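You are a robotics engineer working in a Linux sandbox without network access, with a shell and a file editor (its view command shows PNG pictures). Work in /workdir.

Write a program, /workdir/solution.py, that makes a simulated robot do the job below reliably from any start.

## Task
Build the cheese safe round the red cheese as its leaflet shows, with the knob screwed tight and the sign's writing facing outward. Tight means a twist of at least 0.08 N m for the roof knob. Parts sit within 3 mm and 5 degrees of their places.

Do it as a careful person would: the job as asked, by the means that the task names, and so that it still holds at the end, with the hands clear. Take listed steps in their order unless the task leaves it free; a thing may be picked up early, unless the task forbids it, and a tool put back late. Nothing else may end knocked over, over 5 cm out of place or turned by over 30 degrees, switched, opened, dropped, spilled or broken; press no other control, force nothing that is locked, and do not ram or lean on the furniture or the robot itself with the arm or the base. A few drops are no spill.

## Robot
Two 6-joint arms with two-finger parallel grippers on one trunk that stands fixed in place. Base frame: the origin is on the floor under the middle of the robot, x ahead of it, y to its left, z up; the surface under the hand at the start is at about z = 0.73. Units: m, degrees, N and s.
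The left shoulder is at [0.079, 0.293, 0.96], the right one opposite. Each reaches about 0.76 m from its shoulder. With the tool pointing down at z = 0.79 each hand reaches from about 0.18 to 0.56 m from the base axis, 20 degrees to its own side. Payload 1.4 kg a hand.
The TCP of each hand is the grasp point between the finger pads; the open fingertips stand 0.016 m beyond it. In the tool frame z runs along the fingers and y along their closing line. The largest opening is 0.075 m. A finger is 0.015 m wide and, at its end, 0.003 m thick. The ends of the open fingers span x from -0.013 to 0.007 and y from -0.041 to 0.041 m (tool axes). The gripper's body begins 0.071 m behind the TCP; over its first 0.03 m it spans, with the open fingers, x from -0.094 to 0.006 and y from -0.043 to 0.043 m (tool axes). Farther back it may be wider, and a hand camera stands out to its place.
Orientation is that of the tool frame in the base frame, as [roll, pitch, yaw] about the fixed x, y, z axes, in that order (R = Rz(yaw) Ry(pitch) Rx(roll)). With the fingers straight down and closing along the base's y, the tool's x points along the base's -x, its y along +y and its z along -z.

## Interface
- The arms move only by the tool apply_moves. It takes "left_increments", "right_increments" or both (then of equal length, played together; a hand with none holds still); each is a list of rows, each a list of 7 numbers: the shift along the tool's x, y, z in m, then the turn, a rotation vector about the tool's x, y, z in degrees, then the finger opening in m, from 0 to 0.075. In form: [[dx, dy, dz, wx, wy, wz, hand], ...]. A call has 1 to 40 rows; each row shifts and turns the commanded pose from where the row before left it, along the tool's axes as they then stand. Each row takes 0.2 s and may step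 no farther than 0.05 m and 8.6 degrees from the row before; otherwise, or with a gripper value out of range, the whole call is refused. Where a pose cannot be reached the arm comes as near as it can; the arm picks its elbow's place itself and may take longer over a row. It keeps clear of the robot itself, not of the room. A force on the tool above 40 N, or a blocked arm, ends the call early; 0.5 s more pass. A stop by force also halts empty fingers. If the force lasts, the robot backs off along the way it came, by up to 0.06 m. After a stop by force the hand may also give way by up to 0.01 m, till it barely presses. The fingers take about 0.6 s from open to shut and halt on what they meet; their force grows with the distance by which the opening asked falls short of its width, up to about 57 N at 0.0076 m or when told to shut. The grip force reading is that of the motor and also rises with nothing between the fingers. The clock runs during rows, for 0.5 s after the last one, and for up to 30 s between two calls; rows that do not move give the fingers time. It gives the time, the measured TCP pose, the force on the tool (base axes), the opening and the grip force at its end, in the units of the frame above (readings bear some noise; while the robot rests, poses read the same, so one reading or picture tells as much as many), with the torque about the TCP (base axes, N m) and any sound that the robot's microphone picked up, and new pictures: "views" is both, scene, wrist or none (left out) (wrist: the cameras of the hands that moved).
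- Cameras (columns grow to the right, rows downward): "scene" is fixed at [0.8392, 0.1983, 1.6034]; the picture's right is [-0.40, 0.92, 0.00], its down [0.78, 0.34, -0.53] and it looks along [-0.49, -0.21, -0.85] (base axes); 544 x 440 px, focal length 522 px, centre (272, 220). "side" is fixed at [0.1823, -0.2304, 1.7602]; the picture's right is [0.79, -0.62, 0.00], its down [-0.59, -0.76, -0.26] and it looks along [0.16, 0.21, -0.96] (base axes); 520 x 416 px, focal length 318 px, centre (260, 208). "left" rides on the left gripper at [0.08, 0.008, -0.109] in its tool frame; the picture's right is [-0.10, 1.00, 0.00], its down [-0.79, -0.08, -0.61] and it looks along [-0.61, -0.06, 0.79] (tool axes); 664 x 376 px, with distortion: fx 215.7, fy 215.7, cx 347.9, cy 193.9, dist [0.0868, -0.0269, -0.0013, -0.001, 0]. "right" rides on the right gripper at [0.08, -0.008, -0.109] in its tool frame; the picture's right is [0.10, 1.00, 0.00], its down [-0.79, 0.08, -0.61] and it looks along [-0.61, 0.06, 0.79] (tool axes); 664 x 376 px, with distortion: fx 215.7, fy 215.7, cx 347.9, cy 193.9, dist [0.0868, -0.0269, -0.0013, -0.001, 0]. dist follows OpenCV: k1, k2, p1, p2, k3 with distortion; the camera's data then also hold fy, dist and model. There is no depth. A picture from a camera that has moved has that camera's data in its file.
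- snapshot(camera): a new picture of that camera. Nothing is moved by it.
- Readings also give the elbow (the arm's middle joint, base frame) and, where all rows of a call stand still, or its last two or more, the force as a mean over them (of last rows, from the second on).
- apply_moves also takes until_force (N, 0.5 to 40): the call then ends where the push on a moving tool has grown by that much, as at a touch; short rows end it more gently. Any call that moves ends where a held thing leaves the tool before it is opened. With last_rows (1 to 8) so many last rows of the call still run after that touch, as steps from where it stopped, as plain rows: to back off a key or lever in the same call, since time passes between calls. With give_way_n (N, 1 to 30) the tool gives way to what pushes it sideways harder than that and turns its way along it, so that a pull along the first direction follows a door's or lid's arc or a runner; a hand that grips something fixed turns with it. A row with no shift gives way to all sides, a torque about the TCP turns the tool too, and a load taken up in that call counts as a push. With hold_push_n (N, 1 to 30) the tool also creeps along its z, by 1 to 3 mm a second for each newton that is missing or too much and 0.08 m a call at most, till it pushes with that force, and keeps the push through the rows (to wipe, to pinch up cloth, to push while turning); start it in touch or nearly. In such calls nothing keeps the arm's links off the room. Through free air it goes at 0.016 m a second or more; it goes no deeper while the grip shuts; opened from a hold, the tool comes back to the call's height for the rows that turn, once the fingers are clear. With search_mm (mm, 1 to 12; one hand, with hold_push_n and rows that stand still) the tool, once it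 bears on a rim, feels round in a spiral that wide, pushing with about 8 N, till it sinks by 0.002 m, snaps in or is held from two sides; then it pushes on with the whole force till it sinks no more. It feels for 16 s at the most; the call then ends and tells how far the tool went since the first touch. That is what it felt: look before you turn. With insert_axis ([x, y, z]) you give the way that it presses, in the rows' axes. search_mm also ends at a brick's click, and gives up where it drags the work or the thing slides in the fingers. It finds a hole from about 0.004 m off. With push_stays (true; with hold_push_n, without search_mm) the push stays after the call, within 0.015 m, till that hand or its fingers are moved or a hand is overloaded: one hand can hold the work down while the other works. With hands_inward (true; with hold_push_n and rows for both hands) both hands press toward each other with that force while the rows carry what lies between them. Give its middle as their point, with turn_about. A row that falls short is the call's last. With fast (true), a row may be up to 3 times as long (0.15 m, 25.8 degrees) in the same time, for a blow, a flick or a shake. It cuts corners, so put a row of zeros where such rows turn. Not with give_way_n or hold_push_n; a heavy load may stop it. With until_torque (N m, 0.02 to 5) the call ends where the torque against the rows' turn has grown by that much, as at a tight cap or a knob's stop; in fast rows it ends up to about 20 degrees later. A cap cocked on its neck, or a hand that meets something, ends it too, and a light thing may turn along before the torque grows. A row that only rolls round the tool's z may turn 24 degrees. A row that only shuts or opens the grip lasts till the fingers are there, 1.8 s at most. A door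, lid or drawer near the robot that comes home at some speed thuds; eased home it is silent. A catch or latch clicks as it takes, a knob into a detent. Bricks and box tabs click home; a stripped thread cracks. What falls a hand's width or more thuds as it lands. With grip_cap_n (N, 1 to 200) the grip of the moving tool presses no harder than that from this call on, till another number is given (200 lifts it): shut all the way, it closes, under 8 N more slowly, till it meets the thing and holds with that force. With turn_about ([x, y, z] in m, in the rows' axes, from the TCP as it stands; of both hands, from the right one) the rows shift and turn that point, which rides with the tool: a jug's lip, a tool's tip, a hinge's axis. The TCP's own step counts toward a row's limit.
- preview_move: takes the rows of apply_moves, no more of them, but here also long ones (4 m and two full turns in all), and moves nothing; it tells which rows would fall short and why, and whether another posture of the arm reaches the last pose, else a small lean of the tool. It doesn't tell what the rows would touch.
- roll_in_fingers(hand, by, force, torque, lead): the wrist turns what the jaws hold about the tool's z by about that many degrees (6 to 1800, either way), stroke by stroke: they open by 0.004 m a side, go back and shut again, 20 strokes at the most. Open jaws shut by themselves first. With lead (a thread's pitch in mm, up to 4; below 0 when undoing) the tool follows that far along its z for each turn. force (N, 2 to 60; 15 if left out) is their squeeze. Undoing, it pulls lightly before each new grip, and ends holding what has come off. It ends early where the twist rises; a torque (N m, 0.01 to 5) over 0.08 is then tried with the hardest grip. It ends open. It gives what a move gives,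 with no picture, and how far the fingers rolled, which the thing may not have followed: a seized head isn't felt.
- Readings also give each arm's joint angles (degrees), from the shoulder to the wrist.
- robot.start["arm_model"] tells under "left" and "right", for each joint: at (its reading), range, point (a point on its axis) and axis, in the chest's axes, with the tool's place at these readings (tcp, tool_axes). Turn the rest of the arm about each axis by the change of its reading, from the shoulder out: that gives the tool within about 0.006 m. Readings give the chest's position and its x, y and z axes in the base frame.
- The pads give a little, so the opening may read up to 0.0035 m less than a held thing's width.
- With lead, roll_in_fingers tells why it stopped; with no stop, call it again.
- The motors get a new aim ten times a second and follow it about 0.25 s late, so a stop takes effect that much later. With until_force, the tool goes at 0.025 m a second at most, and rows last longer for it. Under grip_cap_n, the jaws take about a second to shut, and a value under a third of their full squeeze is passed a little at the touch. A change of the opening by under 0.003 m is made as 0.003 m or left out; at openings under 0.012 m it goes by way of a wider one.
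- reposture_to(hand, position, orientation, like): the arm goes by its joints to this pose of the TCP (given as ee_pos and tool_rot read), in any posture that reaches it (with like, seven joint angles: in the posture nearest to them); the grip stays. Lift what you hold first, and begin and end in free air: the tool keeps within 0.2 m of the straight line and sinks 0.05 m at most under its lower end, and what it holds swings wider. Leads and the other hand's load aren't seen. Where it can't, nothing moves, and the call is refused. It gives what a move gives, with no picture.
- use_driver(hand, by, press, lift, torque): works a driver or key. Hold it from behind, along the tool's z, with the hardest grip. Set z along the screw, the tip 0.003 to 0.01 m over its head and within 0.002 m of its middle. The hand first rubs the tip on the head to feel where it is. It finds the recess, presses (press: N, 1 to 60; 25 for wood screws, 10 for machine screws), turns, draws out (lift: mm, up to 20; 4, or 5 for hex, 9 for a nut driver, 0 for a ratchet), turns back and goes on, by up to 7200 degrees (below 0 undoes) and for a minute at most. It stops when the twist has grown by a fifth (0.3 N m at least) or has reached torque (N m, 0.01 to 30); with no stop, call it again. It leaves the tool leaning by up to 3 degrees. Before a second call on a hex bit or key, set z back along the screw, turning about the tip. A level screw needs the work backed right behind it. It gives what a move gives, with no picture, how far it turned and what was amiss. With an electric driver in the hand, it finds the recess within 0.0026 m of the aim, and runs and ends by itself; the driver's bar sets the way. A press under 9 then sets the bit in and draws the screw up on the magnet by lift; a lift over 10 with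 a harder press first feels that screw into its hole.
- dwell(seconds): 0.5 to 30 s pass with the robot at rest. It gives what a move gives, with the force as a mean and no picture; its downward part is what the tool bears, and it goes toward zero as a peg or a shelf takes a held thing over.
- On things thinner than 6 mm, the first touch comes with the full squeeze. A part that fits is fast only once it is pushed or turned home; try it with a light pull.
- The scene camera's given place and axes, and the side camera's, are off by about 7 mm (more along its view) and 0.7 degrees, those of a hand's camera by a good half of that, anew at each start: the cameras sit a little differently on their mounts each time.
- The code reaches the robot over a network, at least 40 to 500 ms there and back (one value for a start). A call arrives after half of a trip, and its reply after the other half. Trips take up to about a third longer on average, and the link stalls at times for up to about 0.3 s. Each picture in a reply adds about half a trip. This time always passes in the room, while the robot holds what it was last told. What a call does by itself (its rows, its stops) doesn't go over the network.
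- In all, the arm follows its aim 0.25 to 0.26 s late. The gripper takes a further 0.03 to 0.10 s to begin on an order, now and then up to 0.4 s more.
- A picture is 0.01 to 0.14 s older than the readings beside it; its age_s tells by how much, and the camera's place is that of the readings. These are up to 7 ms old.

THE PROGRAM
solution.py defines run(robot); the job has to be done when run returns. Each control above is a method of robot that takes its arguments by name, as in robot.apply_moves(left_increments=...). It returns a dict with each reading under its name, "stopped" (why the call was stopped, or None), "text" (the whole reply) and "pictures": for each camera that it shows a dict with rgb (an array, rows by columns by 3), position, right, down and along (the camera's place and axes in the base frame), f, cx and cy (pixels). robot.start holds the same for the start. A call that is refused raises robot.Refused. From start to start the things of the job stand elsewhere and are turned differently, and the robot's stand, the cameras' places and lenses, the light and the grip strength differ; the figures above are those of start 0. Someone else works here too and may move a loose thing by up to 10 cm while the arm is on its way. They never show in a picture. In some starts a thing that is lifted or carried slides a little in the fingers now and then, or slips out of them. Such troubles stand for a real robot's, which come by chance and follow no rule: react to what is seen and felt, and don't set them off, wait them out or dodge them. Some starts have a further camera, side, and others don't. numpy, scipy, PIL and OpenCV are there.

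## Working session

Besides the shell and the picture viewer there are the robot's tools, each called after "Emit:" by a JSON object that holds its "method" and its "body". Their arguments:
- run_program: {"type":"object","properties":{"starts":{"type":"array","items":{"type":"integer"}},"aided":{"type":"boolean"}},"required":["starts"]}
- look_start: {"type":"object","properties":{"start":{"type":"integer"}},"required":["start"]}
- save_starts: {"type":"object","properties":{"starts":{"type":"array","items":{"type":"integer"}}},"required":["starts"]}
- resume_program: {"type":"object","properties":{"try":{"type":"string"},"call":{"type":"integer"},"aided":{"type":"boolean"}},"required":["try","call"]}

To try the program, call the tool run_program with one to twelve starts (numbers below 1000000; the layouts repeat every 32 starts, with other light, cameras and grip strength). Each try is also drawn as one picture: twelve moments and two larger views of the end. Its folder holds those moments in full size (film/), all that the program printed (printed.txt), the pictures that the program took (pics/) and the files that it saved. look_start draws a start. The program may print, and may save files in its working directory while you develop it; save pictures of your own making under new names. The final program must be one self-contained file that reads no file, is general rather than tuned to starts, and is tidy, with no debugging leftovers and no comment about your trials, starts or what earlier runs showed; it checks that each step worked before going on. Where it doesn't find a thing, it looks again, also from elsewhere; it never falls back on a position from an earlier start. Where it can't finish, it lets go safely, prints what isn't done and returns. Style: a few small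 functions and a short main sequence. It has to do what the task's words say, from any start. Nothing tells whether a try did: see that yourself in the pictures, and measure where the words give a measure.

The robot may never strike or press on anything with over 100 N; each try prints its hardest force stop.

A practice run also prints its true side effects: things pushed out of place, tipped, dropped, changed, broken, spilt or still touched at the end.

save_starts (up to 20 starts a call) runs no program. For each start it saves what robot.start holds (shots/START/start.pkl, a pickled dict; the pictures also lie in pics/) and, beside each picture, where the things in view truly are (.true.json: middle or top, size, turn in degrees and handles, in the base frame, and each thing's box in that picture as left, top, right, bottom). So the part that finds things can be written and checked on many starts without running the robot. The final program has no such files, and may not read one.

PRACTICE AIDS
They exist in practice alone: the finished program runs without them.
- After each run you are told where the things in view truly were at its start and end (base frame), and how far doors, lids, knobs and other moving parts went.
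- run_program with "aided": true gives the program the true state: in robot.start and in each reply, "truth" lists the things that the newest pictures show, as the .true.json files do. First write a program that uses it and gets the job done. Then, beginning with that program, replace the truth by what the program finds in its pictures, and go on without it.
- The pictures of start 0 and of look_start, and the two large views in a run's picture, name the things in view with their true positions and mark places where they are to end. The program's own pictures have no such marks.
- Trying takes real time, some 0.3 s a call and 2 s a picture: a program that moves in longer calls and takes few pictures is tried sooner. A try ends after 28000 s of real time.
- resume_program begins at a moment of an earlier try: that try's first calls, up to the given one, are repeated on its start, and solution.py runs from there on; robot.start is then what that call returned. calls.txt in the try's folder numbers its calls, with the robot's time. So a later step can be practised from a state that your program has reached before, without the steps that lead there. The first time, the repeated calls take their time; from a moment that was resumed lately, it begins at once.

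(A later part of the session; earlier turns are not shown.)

Emit:
{"method": "run_program", "body": {"starts": [2012,2013,2014,2015,2016,2017,2018,2019,2020,2021,2022,2023]}}

```text
start 2012: the program ran to its end; ended at 1339 s after 651 calls; force stops 0; side effects: none; picture: runs/057_start2012/film.png
truly, at the start (base frame, m): corner post middle [0.505, 0.185, 0.802], turned -90.0 degrees; corner post middle [0.505, 0.127, 0.802], turned 0.0 degrees; corner post middle [0.505, 0.069, 0.802], turned -90.0 degrees; corner post middle [0.505, 0.011, 0.802], turned -180.0 degrees; fly screen middle [0.265, 0.13, 0.79], turned -90.0 degrees; fly screen middle [0.311, 0.13, 0.79], turned -90.0 degrees; fly screen middle [0.357, 0.13, 0.79], turned -90.0 degrees; fly screen middle [0.403, 0.13, 0.79], turned -90.0 degrees; cheese dish middle [0.29, -0.275, 0.75], turned -90.0 degrees; waxed cheese truckle middle [0.306, -0.469, 0.751], turned -1.0 degrees; cheese safe roof middle [0.465, -0.34, 0.763], turned -90.0 degrees; slate sign middle [0.26, -0.005, 0.765], turned -90.0 degrees; roof knob middle [0.246, -0.192, 0.755], turned 78.0 degrees; cheese safe base middle [0.425, -0.122, 0.754], turned -90.0 degrees; green work board middle [0.39, -0.11, 0.745], turned -90.0 degrees; cheese safe leaflet middle [0.707, -0.161, 0.863], turned -99.0 degrees
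truly, at the end (base frame, m): corner post middle [0.498, -0.06, 0.808], turned 180.0 degrees; corner post middle [0.373, -0.184, 0.808], turned 0.0 degrees; corner post middle [0.374, -0.06, 0.808], turned -90.0 degrees; corner post middle [0.497, -0.184, 0.808], turned 90.0 degrees; fly screen middle [0.373, -0.121, 0.811], turned -91.0 degrees; fly screen middle [0.436, -0.06, 0.811], turned -1.0 degrees; fly screen middle [0.434, -0.184, 0.811], turned 179.0 degrees; fly screen middle [0.497, -0.123, 0.811], turned -91.0 degrees; cheese dish middle [0.435, -0.122, 0.774], turned -94.0 degrees; waxed cheese truckle middle [0.435, -0.122, 0.789], turned 0.0 degrees; cheese safe roof middle [0.435, -0.122, 0.871], turned -91.0 degrees; slate sign middle [0.347, -0.122, 0.771], turned -90.0 degrees; roof knob middle [0.435, -0.122, 0.886], turned 76.0 degrees; green work board middle [0.39, -0.11, 0.745], turned -90.0 degrees; cheese safe base middle [0.425, -0.122, 0.754], turned -90.0 degrees

start 2013: the program ran to its end; ended at 1526 s after 730 calls; force stops 0; side effects: none; picture: runs/057_start2013/film.png
truly, at the start (base frame, m): corner post middle [0.605, 0.235, 0.802], turned -90.0 degrees; corner post middle [0.605, 0.177, 0.802], turned 0.0 degrees; corner post middle [0.605, 0.119, 0.802], turned -90.0 degrees; corner post middle [0.605, 0.061, 0.802], turned -180.0 degrees; fly screen middle [0.365, 0.18, 0.79], turned -90.0 degrees; fly screen middle [0.411, 0.18, 0.79], turned -90.0 degrees; fly screen middle [0.457, 0.18, 0.79], turned -90.0 degrees; fly screen middle [0.503, 0.18, 0.79], turned -90.0 degrees; cheese dish middle [0.39, -0.225, 0.75], turned -90.0 degrees; waxed cheese truckle middle [0.419, -0.409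, 0.756], turned -139.0 degrees; cheese safe roof middle [0.565, -0.29, 0.763], turned -90.0 degrees; slate sign middle [0.36, 0.045, 0.765], turned -90.0 degrees; roof knob middle [0.354, -0.023, 0.755], turned -60.0 degrees; cheese safe base middle [0.525, -0.072, 0.754], turned -90.0 degrees; green work board middle [0.49, -0.06, 0.745], turned -90.0 degrees
truly, at the end (base frame, m): corner post middle [0.537, 0.058, 0.808], turned 179.0 degrees; corner post middle [0.41, -0.063, 0.808], turned 0.0 degrees; corner post middle [0.413, 0.061, 0.808], turned -91.0 degrees; corner post middle [0.534, -0.066, 0.808], turned 89.0 degrees; fly screen middle [0.411, 0.0, 0.811], turned -92.0 degrees; fly screen middle [0.475, 0.06, 0.811], turned -2.0 degrees; fly screen middle [0.472, -0.064, 0.811], turned -2.0 degrees; fly screen middle [0.535, -0.004, 0.811], turned -92.0 degrees; cheese dish middle [0.473, -0.004, 0.774], turned -92.0 degrees; waxed cheese truckle middle [0.473, -0.004, 0.789], turned -143.0 degrees; cheese safe roof middle [0.473, -0.002, 0.871], turned -92.0 degrees; slate sign middle [0.385, -0.001, 0.771], turned -91.0 degrees; roof knob middle [0.473, -0.002, 0.886], turned -21.0 degrees; cheese safe base middle [0.463, -0.002, 0.754], turned -91.0 degrees; green work board middle [0.49, -0.06, 0.745], turned -90.0 degrees
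Trouble: the cheese is not seated.
Trouble: the knob is not where it was.

start 2014: the program ran to its end; ended at 1588 s after 665 calls; force stops 0; side effects: none; picture: runs/057_start2014/film.png
truly, at the start (base frame, m): corner post middle [0.605, 0.285, 0.802], turned -90.0 degrees; corner post middle [0.605, 0.227, 0.802], turned 0.0 degrees; corner post middle [0.605, 0.169, 0.802], turned -90.0 degrees; corner post middle [0.605, 0.111, 0.802], turned -180.0 degrees; fly screen middle [0.365, 0.23, 0.79], turned -90.0 degrees; fly screen middle [0.411, 0.23, 0.79], turned -90.0 degrees; fly screen middle [0.457, 0.23, 0.79], turned -90.0 degrees; fly screen middle [0.503, 0.23, 0.79], turned -90.0 degrees; cheese dish middle [0.39, -0.175, 0.75], turned -90.0 degrees; waxed cheese truckle middle [0.361, -0.373, 0.751], turned 127.0 degrees; cheese safe roof middle [0.565, -0.24, 0.763], turned -90.0 degrees; slate sign middle [0.36, 0.095, 0.765], turned -90.0 degrees; roof knob middle [0.36, 0.028, 0.755], turned -111.0 degrees; cheese safe base middle [0.525, -0.022, 0.754], turned -90.0 degrees; green work board middle [0.49, -0.01, 0.745], turned -90.0 degrees
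truly, at the end (base frame, m): corner post middle [0.534, 0.111, 0.808], turned -180.0 degrees; corner post middle [0.409, -0.011, 0.808], turned -1.0 degrees; corner post middle [0.41, 0.113, 0.808], turned -91.0 degrees; corner post middle [0.533, -0.013, 0.808], turned 90.0 degrees; fly screen middle [0.41, 0.051, 0.811], turned -91.0 degrees; fly screen middle [0.473, 0.112, 0.811], turned -1.0 degrees; fly screen middle [0.471, -0.012, 0.811], turned -1.0 degrees; fly screen middle [0.534, 0.049, 0.811], turned -91.0 degrees; cheese dish middle [0.472, 0.049, 0.774], turned -94.0 degrees; waxed cheese truckle middle [0.471, 0.049, 0.789], turned 130.0 degrees; cheese safe roof middle [0.471, 0.05, 0.871], turned -92.0 degrees; slate sign middle [0.383, 0.05, 0.771], turned -90.0 degrees; roof knob middle [0.471, 0.05, 0.886], turned -83.0 degrees; cheese safe base middle [0.461, 0.05, 0.754], turned -91.0 degrees; green work board middle [0.49, -0.01, 0.745], turned -90.0 degrees

start 2015: the program ran to its end; ended at 1616 s after 694 calls; force stops 0; side effects: none; picture: runs/057_start2015/film.png
truly, at the start (base frame, m): corner post middle [0.605, 0.235, 0.802], turned -90.0 degrees; corner post middle [0.605, 0.177, 0.802], turned 0.0 degrees; corner post middle [0.605, 0.119, 0.802], turned -90.0 degrees; corner post middle [0.605, 0.061, 0.802], turned -180.0 degrees; fly screen middle [0.365, 0.18, 0.79], turned -90.0 degrees; fly screen middle [0.411, 0.18, 0.79], turned -90.0 degrees; fly screen middle [0.457, 0.18, 0.79], turned -90.0 degrees; fly screen middle [0.503, 0.18, 0.79], turned -90.0 degrees; cheese dish middle [0.392, -0.235, 0.75], turned -102.0 degrees; waxed cheese truckle middle [0.361, -0.346, 0.761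], turned 154.0 degrees; cheese safe roof middle [0.565, -0.29, 0.763], turned -90.0 degrees; slate sign middle [0.36, 0.045, 0.765], turned -90.0 degrees; roof knob middle [0.312, -0.131, 0.744], turned -75.0 degrees; cheese safe base middle [0.525, -0.072, 0.754], turned -90.0 degrees; green work board middle [0.49, -0.06, 0.745], turned -90.0 degrees
truly, at the end (base frame, m): corner post middle [0.534, 0.061, 0.808], turned 179.0 degrees; corner post middle [0.408, -0.061, 0.808], turned -1.0 degrees; corner post middle [0.41, 0.063, 0.808], turned -91.0 degrees; corner post middle [0.532, -0.063, 0.808], turned 89.0 degrees; fly screen middle [0.409, 0.002, 0.811], turned -92.0 degrees; fly screen middle [0.473, 0.062, 0.811], turned -2.0 degrees; fly screen middle [0.469, -0.062, 0.811], turned -2.0 degrees; fly screen middle [0.533, -0.002, 0.811], turned -91.0 degrees; cheese dish middle [0.472, -0.001, 0.774], turned -70.0 degrees; waxed cheese truckle middle [0.471, -0.001, 0.789], turned 157.0 degrees; cheese safe roof middle [0.471, 0.0, 0.871], turned -92.0 degrees; slate sign middle [0.383, 0.001, 0.771], turned -91.0 degrees; roof knob middle [0.471, 0.0, 0.886], turned 31.0 degrees; cheese safe base middle [0.46, 0.0, 0.754], turned -91.0 degrees; green work board middle [0.49, -0.06, 0.745], turned -90.0 degrees

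start 2016: the program ran to its end; ended at 1483 s after 645 calls; force stops 0; side effects: none; picture: runs/057_start2016/film.png
truly, at the start (base frame, m): corner post middle [0.555, 0.285, 0.802], turned -90.0 degrees; corner post middle [0.555, 0.227, 0.802], turned 0.0 degrees; corner post middle [0.555, 0.169, 0.802], turned -90.0 degrees; corner post middle [0.555, 0.111, 0.802], turned -180.0 degrees; fly screen middle [0.315, 0.23, 0.79], turned -90.0 degrees; fly screen middle [0.361, 0.23, 0.79], turned -90.0 degrees; fly screen middle [0.407, 0.23, 0.79], turned -90.0 degrees; fly screen middle [0.453, 0.23, 0.79], turned -90.0 degrees; cheese dish middle [0.34, -0.175, 0.75], turned -90.0 degrees; waxed cheese truckle middle [0.341, -0.38, 0.751], turned -114.0 degrees; cheese safe roof middle [0.515, -0.24, 0.763], turned -90.0 degrees; slate sign middle [0.31, 0.095, 0.765], turned -90.0 degrees; roof knob middle [0.285, -0.022, 0.755], turned 103.0 degrees; green work board middle [0.44, -0.01, 0.745], turned -90.0 degrees; cheese safe base middle [0.475, -0.022, 0.754], turned -90.0 degrees; cheese safe leaflet middle [0.725, 0.049, 0.863], turned -91.0 degrees
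truly, at the end (base frame, m): corner post middle [0.514, 0.077, 0.808], turned 179.0 degrees; corner post middle [0.388, -0.045, 0.808], turned -1.0 degrees; corner post middle [0.39, 0.079, 0.808], turned -91.0 degrees; corner post middle [0.512, -0.047, 0.808], turned 89.0 degrees; fly screen middle [0.389, 0.018, 0.811], turned -92.0 degrees; fly screen middle [0.453, 0.078, 0.811], turned -2.0 degrees; fly screen middle [0.449, -0.046, 0.811], turned -2.0 degrees; fly screen middle [0.513, 0.014, 0.811], turned -92.0 degrees; cheese dish middle [0.452, 0.015, 0.774], turned -90.0 degrees; waxed cheese truckle middle [0.452, 0.015, 0.789], turned -54.0 degrees; cheese safe roof middle [0.451, 0.016, 0.871], turned -92.0 degrees; slate sign middle [0.362, 0.018, 0.771], turned -91.0 degrees; roof knob middle [0.451, 0.016, 0.886], turned 71.0 degrees; green work board middle [0.44, -0.01, 0.745], turned -90.0 degrees; cheese safe base middle [0.44, 0.016, 0.754], turned -91.0 degrees; cheese safe leaflet middle [0.725, 0.049, 0.863], turned -91.0 degrees

start 2017: the program ran to its end; ended at 1583 s after 738 calls; force stops 0; side effects: none; picture: runs/057_start2017/film.png
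truly, at the start (base frame, m): corner post middle [0.605, 0.285, 0.802], turned -90.0 degrees; corner post middle [0.605, 0.227, 0.802], turned 0.0 degrees; corner post middle [0.605, 0.169, 0.802], turned -90.0 degrees; corner post middle [0.605, 0.111, 0.802], turned -180.0 degrees; fly screen middle [0.365, 0.23, 0.79], turned -90.0 degrees; fly screen middle [0.411, 0.23, 0.79], turned -90.0 degrees; fly screen middle [0.457, 0.23, 0.79], turned -90.0 degrees; fly screen middle [0.503, 0.23, 0.79], turned -90.0 degrees; cheese dish middle [0.392, -0.197, 0.75], turned 30.0 degrees; waxed cheese truckle middle [0.369, -0.301, 0.761], turned 21.0 degrees; cheese safe roof middle [0.565, -0.24, 0.763], turned -90.0 degrees; slate sign middle [0.36, 0.095, 0.765], turned -90.0 degrees; roof knob middle [0.409, 0.143, 0.755], turned 79.0 degrees; green work board middle [0.49, -0.01, 0.745], turned -90.0 degrees; cheese safe base middle [0.525, -0.022, 0.754], turned -90.0 degrees
truly, at the end (base frame, m): corner post middle [0.536, 0.11, 0.808], turned 179.0 degrees; corner post middle [0.408, -0.011, 0.808], turned -1.0 degrees; corner post middle [0.412, 0.113, 0.808], turned -91.0 degrees; corner post middle [0.532, -0.014, 0.808], turned 89.0 degrees; fly screen middle [0.41, 0.052, 0.811], turned -92.0 degrees; fly screen middle [0.475, 0.111, 0.811], turned -2.0 degrees; fly screen middle [0.47, -0.012, 0.811], turned -2.0 degrees; fly screen middle [0.534, 0.047, 0.811], turned -92.0 degrees; cheese dish middle [0.473, 0.048, 0.774], turned 28.0 degrees; waxed cheese truckle middle [0.473, 0.048, 0.789], turned 12.0 degrees; cheese safe roof middle [0.472, 0.049, 0.871], turned -92.0 degrees; slate sign middle [0.384, 0.052, 0.771], turned -91.0 degrees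; roof knob middle [0.472, 0.049, 0.886], turned -77.0 degrees; cheese safe base middle [0.462, 0.05, 0.754], turned -91.0 degrees; green work board middle [0.49, -0.01, 0.745], turned -90.0 degrees; cheese safe leaflet middle [0.785, -0.062, 0.863], turned -91.0 degrees
Trouble: the left arm cannot reach.

start 2018: the program ran to its end; ended at 1398 s after 699 calls; force stops 0; side effects: none; picture: runs/057_start2018/film.png
truly, at the start (base frame, m): corner post middle [0.605, 0.285, 0.802], turned -90.0 degrees; corner post middle [0.605, 0.227, 0.802], turned 0.0 degrees; corner post middle [0.605, 0.169, 0.802], turned -90.0 degrees; corner post middle [0.605, 0.111, 0.802], turned -180.0 degrees; fly screen middle [0.365, 0.23, 0.79], turned -90.0 degrees; fly screen middle [0.411, 0.23, 0.79], turned -90.0 degrees; fly screen middle [0.457, 0.23, 0.79], turned -90.0 degrees; fly screen middle [0.503, 0.23, 0.79], turned -90.0 degrees; cheese dish middle [0.376, -0.184, 0.75], turned 175.0 degrees; waxed cheese truckle middle [0.356, -0.362, 0.756], turned 85.0 degrees; cheese safe roof middle [0.565, -0.24, 0.763], turned -90.0 degrees; slate sign middle [0.36, 0.095, 0.765], turned -90.0 degrees; roof knob middle [0.318, 0.129, 0.745], turned 168.0 degrees; green work board middle [0.49, -0.01, 0.745], turned -90.0 degrees; cheese safe base middle [0.525, -0.022, 0.754], turned -90.0 degrees
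truly, at the end (base frame, m): corner post middle [0.535, 0.111, 0.808], turned 179.0 degrees; corner post middle [0.407, -0.01, 0.808], turned -3.0 degrees; corner post middle [0.411, 0.115, 0.808], turned -92.0 degrees; corner post middle [0.531, -0.013, 0.808], turned 89.0 degrees; fly screen middle [0.409, 0.052, 0.811], turned -92.0 degrees; fly screen middle [0.474, 0.113, 0.811], turned -2.0 degrees; fly screen middle [0.47, -0.012, 0.811], turned -2.0 degrees; fly screen middle [0.533, 0.048, 0.811], turned -92.0 degrees; cheese dish middle [0.472, 0.049, 0.774], turned 179.0 degrees; waxed cheese truckle middle [0.472, 0.049, 0.789], turned 89.0 degrees; cheese safe roof middle [0.471, 0.051, 0.871], turned -92.0 degrees; slate sign middle [0.383, 0.054, 0.771], turned -91.0 degrees; roof knob middle [0.471, 0.051, 0.886], turned 170.0 degrees; cheese safe base middle [0.46, 0.051, 0.754], turned -91.0 degrees; green work board middle [0.49, -0.01, 0.745], turned -90.0 degrees
Trouble: the dish is not where it was.
Trouble: the cheese is not seated.

start 2019: the program ran to its end; ended at 1505 s after 737 calls; force stops 0; side effects: none; picture: runs/057_start2019/film.png
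truly, at the start (base frame, m): corner post middle [0.605, 0.235, 0.802], turned -90.0 degrees; corner post middle [0.605, 0.177, 0.802], turned 0.0 degrees; corner post middle [0.605, 0.119, 0.802], turned -90.0 degrees; corner post middle [0.605, 0.061, 0.802], turned -180.0 degrees; fly screen middle [0.365, 0.18, 0.79], turned -90.0 degrees; fly screen middle [0.411, 0.18, 0.79], turned -90.0 degrees; fly screen middle [0.457, 0.18, 0.79], turned -90.0 degrees; fly screen middle [0.503, 0.18, 0.79], turned -90.0 degrees; cheese dish middle [0.39, -0.225, 0.75], turned -90.0 degrees; waxed cheese truckle middle [0.394, -0.383, 0.761], turned 86.0 degrees; cheese safe roof middle [0.565, -0.29, 0.763], turned -90.0 degrees; slate sign middle [0.36, 0.045, 0.765], turned -90.0 degrees; roof knob middle [0.33, -0.016, 0.755], turned 119.0 degrees; cheese safe base middle [0.524, -0.072, 0.754], turned -90.0 degrees; green work board middle [0.49, -0.06, 0.745], turned -90.0 degrees
truly, at the end (base frame, m): corner post middle [0.536, 0.059, 0.808], turned 179.0 degrees; corner post middle [0.409, -0.062, 0.808], turned -2.0 degrees; corner post middle [0.412, 0.062, 0.808], turned -91.0 degrees; corner post middle [0.533, -0.065, 0.808], turned 89.0 degrees; fly screen middle [0.411, 0.001, 0.811], turned -92.0 degrees; fly screen middle [0.475, 0.06, 0.811], turned -2.0 degrees; fly screen middle [0.47, -0.064, 0.811], turned -2.0 degrees; fly screen middle [0.534, -0.004, 0.811], turned -92.0 degrees; cheese dish middle [0.474, -0.003, 0.774], turned -91.0 degrees; waxed cheese truckle middle [0.473, -0.004, 0.789], turned 89.0 degrees; cheese safe roof middle [0.473, -0.002, 0.871], turned -92.0 degrees; slate sign middle [0.384, 0.0, 0.771], turned -91.0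 degrees; roof knob middle [0.473, -0.002, 0.886], turned 87.0 degrees; cheese safe base middle [0.462, -0.001, 0.754], turned -91.0 degrees; green work board middle [0.49, -0.06, 0.745], turned -90.0 degrees

start 2020: the program ran to its end; ended at 1372 s after 678 calls; force stops 0; side effects: none; picture: runs/057_start2020/film.png
truly, at the start (base frame, m): corner post middle [0.605, 0.285, 0.802], turned -90.0 degrees; corner post middle [0.605, 0.227, 0.802], turned 0.0 degrees; corner post middle [0.605, 0.169, 0.802], turned -90.0 degrees; corner post middle [0.605, 0.111, 0.802], turned -180.0 degrees; fly screen middle [0.365, 0.23, 0.79], turned -90.0 degrees; fly screen middle [0.411, 0.23, 0.79], turned -90.0 degrees; fly screen middle [0.457, 0.23, 0.79], turned -90.0 degrees; fly screen middle [0.503, 0.23, 0.79], turned -90.0 degrees; cheese dish middle [0.39, -0.175, 0.75], turned -90.0 degrees; waxed cheese truckle middle [0.406, -0.366, 0.755], turned 163.0 degrees; cheese safe roof middle [0.565, -0.24, 0.763], turned -90.0 degrees; slate sign middle [0.36, 0.095, 0.765], turned -90.0 degrees; roof knob middle [0.366, 0.027, 0.755], turned 142.0 degrees; cheese safe base middle [0.525, -0.022, 0.754], turned -90.0 degrees; green work board middle [0.49, -0.01, 0.745], turned -90.0 degrees
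truly, at the end (base frame, m): corner post middle [0.536, 0.109, 0.808], turned 179.0 degrees; corner post middle [0.408, -0.011, 0.808], turned -2.0 degrees; corner post middle [0.412, 0.113, 0.808], turned -92.0 degrees; corner post middle [0.532, -0.015, 0.808], turned 88.0 degrees; fly screen middle [0.41, 0.052, 0.811], turned -92.0 degrees; fly screen middle [0.474, 0.111, 0.811], turned -3.0 degrees; fly screen middle [0.469, -0.013, 0.811], turned -2.0 degrees; fly screen middle [0.534, 0.047, 0.811], turned -93.0 degrees; cheese dish middle [0.473, 0.048, 0.774], turned -91.0 degrees; waxed cheese truckle middle [0.472, 0.05, 0.789], turned -150.0 degrees; cheese safe roof middle [0.472, 0.049, 0.871], turned -93.0 degrees; slate sign middle [0.383, 0.051, 0.771], turned -92.0 degrees; roof knob middle [0.472, 0.049, 0.886], turned 170.0 degrees; cheese safe base middle [0.461, 0.05, 0.754], turned -92.0 degrees; green work board middle [0.49, -0.01, 0.745], turned -90.0 degrees
Trouble: the cheese is not where it was.

start 2021: the program ran to its end; ended at 1367 s after 649 calls; force stops 0; side effects: none; picture: runs/057_start2021/film.png
truly, at the start (base frame, m): corner post middle [0.605, 0.335, 0.802], turned -90.0 degrees; corner post middle [0.605, 0.277, 0.802], turned 0.0 degrees; corner post middle [0.605, 0.219, 0.802], turned -90.0 degrees; corner post middle [0.605, 0.161, 0.802], turned 180.0 degrees; fly screen middle [0.365, 0.28, 0.79], turned -90.0 degrees; fly screen middle [0.411, 0.28, 0.79], turned -90.0 degrees; fly screen middle [0.457, 0.28, 0.79], turned -90.0 degrees; fly screen middle [0.503, 0.28, 0.79], turned -90.0 degrees; cheese dish middle [0.401, -0.114, 0.75], turned 77.0 degrees; waxed cheese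 truckle middle [0.365, -0.32, 0.751], turned -85.0 degrees; cheese safe roof middle [0.565, -0.19, 0.763], turned -90.0 degrees; slate sign middle [0.36, 0.145, 0.765], turned -90.0 degrees; roof knob middle [0.358, -0.018, 0.755], turned -23.0 degrees; cheese safe base middle [0.524, 0.028, 0.754], turned -90.0 degrees; green work board middle [0.49, 0.04, 0.745], turned -90.0 degrees
truly, at the end (base frame, m): corner post middle [0.537, 0.159, 0.808], turned 179.0 degrees; corner post middle [0.411, 0.037, 0.808], turned -1.0 degrees; corner post middle [0.413, 0.161, 0.808], turned -91.0 degrees; corner post middle [0.535, 0.035, 0.808], turned 89.0 degrees; fly screen middle [0.412, 0.1, 0.811], turned -92.0 degrees; fly screen middle [0.476, 0.16, 0.811], turned -2.0 degrees; fly screen middle [0.473, 0.036, 0.811], turned -2.0 degrees; fly screen middle [0.536, 0.096, 0.811], turned -92.0 degrees; cheese dish middle [0.475, 0.097, 0.774], turned 79.0 degrees; waxed cheese truckle middle [0.474, 0.097, 0.789], turned -112.0 degrees; cheese safe roof middle [0.474, 0.098, 0.871], turned -92.0 degrees; slate sign middle [0.386, 0.099, 0.771], turned -91.0 degrees; roof knob middle [0.474, 0.098, 0.886], turned 7.0 degrees; cheese safe base middle [0.464, 0.098, 0.754], turned -91.0 degrees; green work board middle [0.49, 0.04, 0.745], turned -90.0 degrees; cheese safe leaflet middle [0.773, -0.014, 0.863], turned -90.0 degrees

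start 2022: the program ran to its end; ended at 1415 s after 690 calls; force stops 0; side effects: none; picture: runs/057_start2022/film.png
truly, at the start (base frame, m): corner post middle [0.555, 0.285, 0.802], turned -90.0 degrees; corner post middle [0.555, 0.227, 0.802], turned 0.0 degrees; corner post middle [0.555, 0.169, 0.802], turned -90.0 degrees; corner post middle [0.555, 0.111, 0.802], turned -180.0 degrees; fly screen middle [0.315, 0.23, 0.79], turned -90.0 degrees; fly screen middle [0.361, 0.23, 0.79], turned -90.0 degrees; fly screen middle [0.407, 0.23, 0.79], turned -90.0 degrees; fly screen middle [0.453, 0.23, 0.79], turned -90.0 degrees; cheese dish middle [0.34, -0.175, 0.75], turned -90.0 degrees; waxed cheese truckle middle [0.382, -0.329, 0.761], turned 148.0 degrees; cheese safe roof middle [0.515, -0.24, 0.763], turned -90.0 degrees; slate sign middle [0.31, 0.095, 0.765], turned -90.0 degrees; roof knob middle [0.325, 0.004, 0.755], turned 82.0 degrees; cheese safe base middle [0.475, -0.022, 0.754], turned -90.0 degrees; green work board middle [0.44, -0.01, 0.745], turned -90.0 degrees
truly, at the end (base frame, m): corner post middle [0.516, 0.074, 0.808], turned -179.0 degrees; corner post middle [0.391, -0.049, 0.808], turned 0.0 degrees; corner post middle [0.392, 0.075, 0.808], turned -90.0 degrees; corner post middle [0.515, -0.05, 0.808], turned 90.0 degrees; fly screen middle [0.392, 0.014, 0.811], turned -91.0 degrees; fly screen middle [0.455, 0.075, 0.811], turned -1.0 degrees; fly screen middle [0.453, -0.05, 0.811], turned -1.0 degrees; fly screen middle [0.516, 0.011, 0.811], turned -91.0 degrees; cheese dish middle [0.455, 0.013, 0.774], turned -95.0 degrees; waxed cheese truckle middle [0.454, 0.013, 0.789],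 turned 177.0 degrees; cheese safe roof middle [0.454, 0.012, 0.871], turned -91.0 degrees; slate sign middle [0.365, 0.012, 0.771], turned -90.0 degrees; roof knob middle [0.454, 0.012, 0.886], turned 108.0 degrees; green work board middle [0.44, -0.01, 0.745], turned -90.0 degrees; cheese safe base middle [0.443, 0.013, 0.754], turned -90.0 degrees

start 2023: the program ran to its end; ended at 1369 s after 624 calls; force stops 0; side effects: none; picture: runs/057_start2023/film.png
truly, at the start (base frame, m): corner post middle [0.605, 0.285, 0.802], turned -90.0 degrees; corner post middle [0.605, 0.227, 0.802], turned 0.0 degrees; corner post middle [0.605, 0.169, 0.802], turned -90.0 degrees; corner post middle [0.605, 0.111, 0.802], turned -180.0 degrees; fly screen middle [0.365, 0.23, 0.79], turned -90.0 degrees; fly screen middle [0.411, 0.23, 0.79], turned -90.0 degrees; fly screen middle [0.457, 0.23, 0.79], turned -90.0 degrees; fly screen middle [0.503, 0.23, 0.79], turned -90.0 degrees; cheese dish middle [0.39, -0.175, 0.75], turned -90.0 degrees; waxed cheese truckle middle [0.366, -0.322, 0.761], turned 6.0 degrees; cheese safe roof middle [0.565, -0.24, 0.763], turned -90.0 degrees; slate sign middle [0.36, 0.095, 0.765], turned -90.0 degrees; roof knob middle [0.329, -0.098, 0.755], turned 20.0 degrees; cheese safe base middle [0.524, -0.022, 0.754], turned -90.0 degrees; green work board middle [0.49, -0.01, 0.745], turned -90.0 degrees
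truly, at the end (base frame, m): corner post middle [0.535, 0.111, 0.808], turned 180.0 degrees; corner post middle [0.409, -0.011, 0.808], turned 0.0 degrees; corner post middle [0.411, 0.113, 0.808], turned -90.0 degrees; corner post middle [0.533, -0.013, 0.808], turned 90.0 degrees; fly screen middle [0.41, 0.051, 0.811], turned -91.0 degrees; fly screen middle [0.474, 0.112, 0.811], turned -1.0 degrees; fly screen middle [0.471, -0.012, 0.811], turned -1.0 degrees; fly screen middle [0.534, 0.049, 0.811], turned -91.0 degrees; cheese dish middle [0.473, 0.049, 0.774], turned -93.0 degrees; waxed cheese truckle middle [0.473, 0.049, 0.789], turned 8.0 degrees; cheese safe roof middle [0.472, 0.05, 0.871], turned -91.0 degrees; slate sign middle [0.384, 0.051, 0.771], turned -90.0 degrees; roof knob middle [0.472, 0.05, 0.886], turned 24.0 degrees; cheese safe base middle [0.462, 0.05, 0.754], turned -90.0 degrees; green work board middle [0.49, -0.01, 0.745], turned -90.0 degrees
```

```bash
cd /workdir; cat > t74.py <<'EOF'
import numpy as np
# base xy, dish xy, cheese xy, roof xy, sign xy, base yaw, roof yaw, sign yaw (copied from the run's true end places)
R={2012:((425,-122),(435,-122),(435,-122),(435,-122),(347,-122),-90,-91,-90),
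2013:((463,-2),(473,-4),(473,-4),(473,-2),(385,-1),-91,-92,-91),
2014:((461,50),(472,49),(471,49),(471,50),(383,50),-91,-92,-90),
2015:((460,0),(472,-1),(471,-1),(471,0),(383,1),-91,-92,-91),
2016:((440,16),(452,15),(452,15),(451,16),(362,18),-91,-92,-91),
2017:((462,50),(473,48),(473,48),(472,49),(384,52),-91,-92,-91),
2018:((460,51),(472,49),(472,49),(471,51),(383,54),-91,-92,-91),
2019:((462,-1),(474,-3),(473,-4),(473,-2),(384,0),-91,-92,-91),
2020:((461,50),(473,48),(472,50),(472,49),(383,51),-92,-93,-92),
2021:((464,98),(475,97),(474,97),(474,98),(386,99),-91,-92,-91),
2022:((443,13),(455,13),(454,13),(454,12),(365,12),-90,-91,-90),
2023:((462,50),(473,49),(473,49),(472,50),(384,51),-90,-91,-90)}
for k,(b,d,c,r,s,yb,yr,ys) in R.items():
    a=np.radians(yb+90); u=np.array([np.cos(a),np.sin(a)]); m=np.array(b)+10.5*u
    n=np.linalg.norm
    print(k,'dish %.1f cheese %.1f (from dish %.1f) roof %.1f sign %.1f'%(n(d-m),n(c-m),n(np.subtract(c,d)),n(r-m),n(s-(m-89*u))),'yaws',yr-yb,ys-yb)
EOF
python3 t74.py; for k in $(seq 2012 2023); do echo "$k: $(cat runs/057_start$k/printed.txt | tr '\n' ' ')"; done
```

```text
2012 dish 0.5 cheese 0.5 (from dish 0.0) roof 0.5 sign 0.5 yaws -1 0
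2013 dish 1.9 cheese 1.9 (from dish 0.0) roof 0.5 sign 0.6 yaws -1 0
2014 dish 1.0 cheese 1.0 (from dish 1.0) roof 0.5 sign 1.5 yaws -1 1
2015 dish 1.7 cheese 1.0 (from dish 1.0) roof 0.5 sign 1.5 yaws -1 0
2016 dish 1.7 cheese 1.7 (from dish 0.0) roof 0.5 sign 0.8 yaws -1 0
2017 dish 1.9 cheese 1.9 (from dish 0.0) roof 1.0 sign 0.8 yaws -1 0
2018 dish 2.4 cheese 2.4 (from dish 0.0) roof 0.5 sign 2.2 yaws -1 0
2019 dish 2.4 cheese 2.9 (from dish 1.4) roof 1.0 sign 0.6 yaws -1 0
2020 dish 2.2 cheese 0.6 (from dish 2.2) roof 0.8 sign 1.8 yaws -1 0
2021 dish 1.0 cheese 1.0 (from dish 1.0) roof 0.5 sign 0.6 yaws -1 0
2022 dish 1.5 cheese 0.5 (from dish 1.0) roof 1.1 sign 1.1 yaws -1 0
2023 dish 1.1 cheese 1.1 (from dish 0.0) roof 0.5 sign 1.1 yaws -1 0
2012: 
2013: Trouble: the cheese is not seated. Trouble: the knob is not where it was. 
2014: 
2015: 
2016: 
2017: Trouble: the left arm cannot reach. 
2018: Trouble: the dish is not where it was. Trouble: the cheese is not seated. 
2019: 
2020: Trouble: the cheese is not where it was. 
2021: 
2022: 
2023: 
```

View /workdir/runs/057_start2019/film.png

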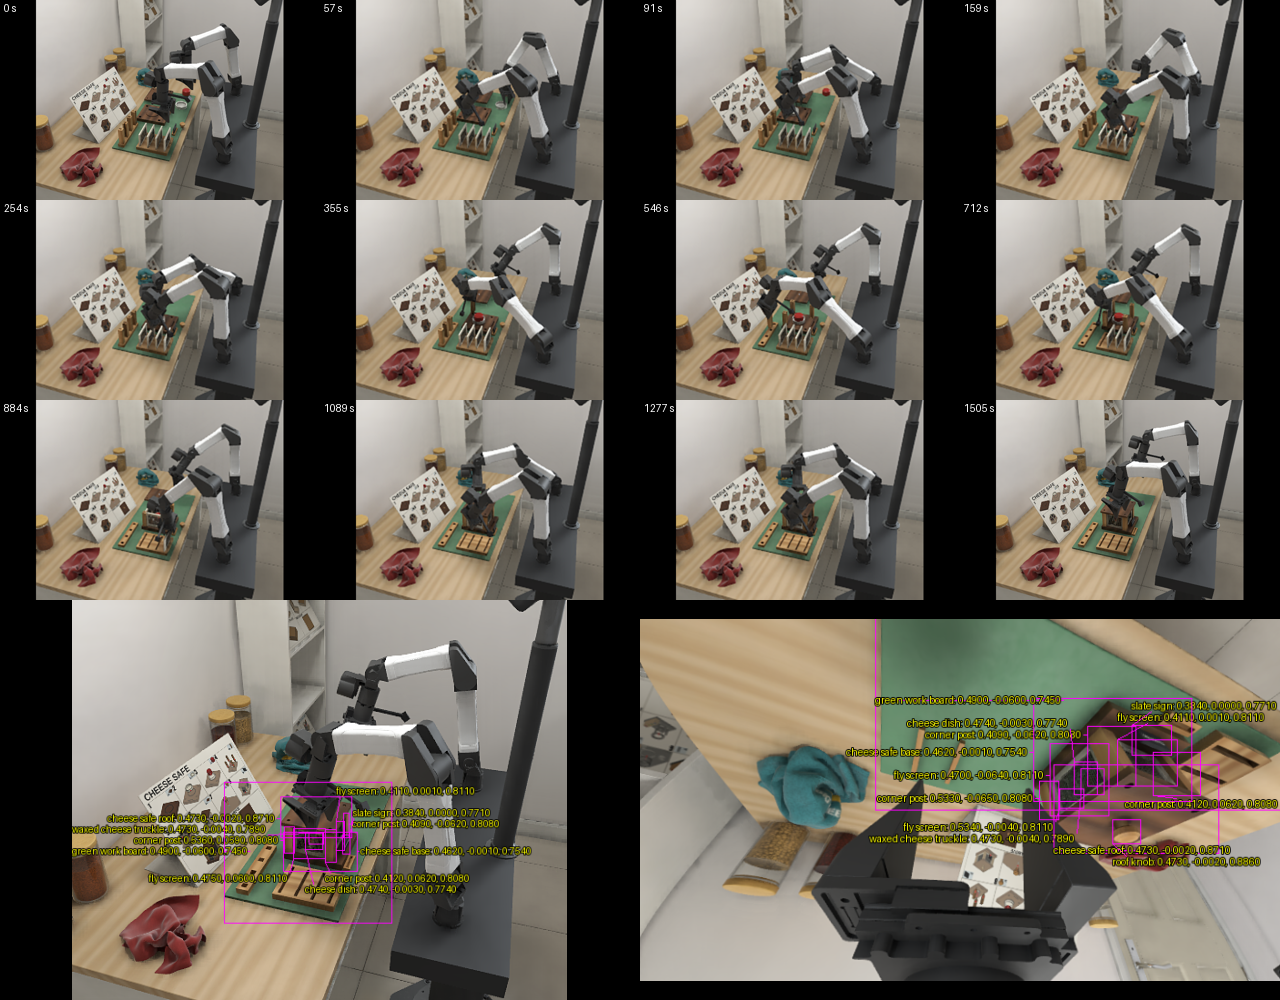

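```bash
cd /workdir; python3 - <<'EOF'
import glob,cv2,numpy as np
tiles=[]
for k in range(2012,2024):
    f=sorted(glob.glob(f'runs/057_start{k}/pics/*.png'))[-1]
    im=cv2.imread(f); im=cv2.resize(im,(498,282),interpolation=cv2.INTER_AREA)
    cv2.putText(im,f'{k} '+f.split('/')[-1],(5,18),0,.55,(0,255,255),2); tiles.append(im)
cv2.imwrite('v/ends057.png',np.vstack([np.hstack(tiles[i:i+3]) for i in range(0,12,3)]))
EOF
tail -5 runs/057_start2019/calls.txt | cut -c1-300
```

```text
733 1492.8 s apply_moves
734 1495.0 s apply_moves
735 1496.6 s apply_moves
736 1503.0 s apply_moves
737 1505.3 s apply_moves
```

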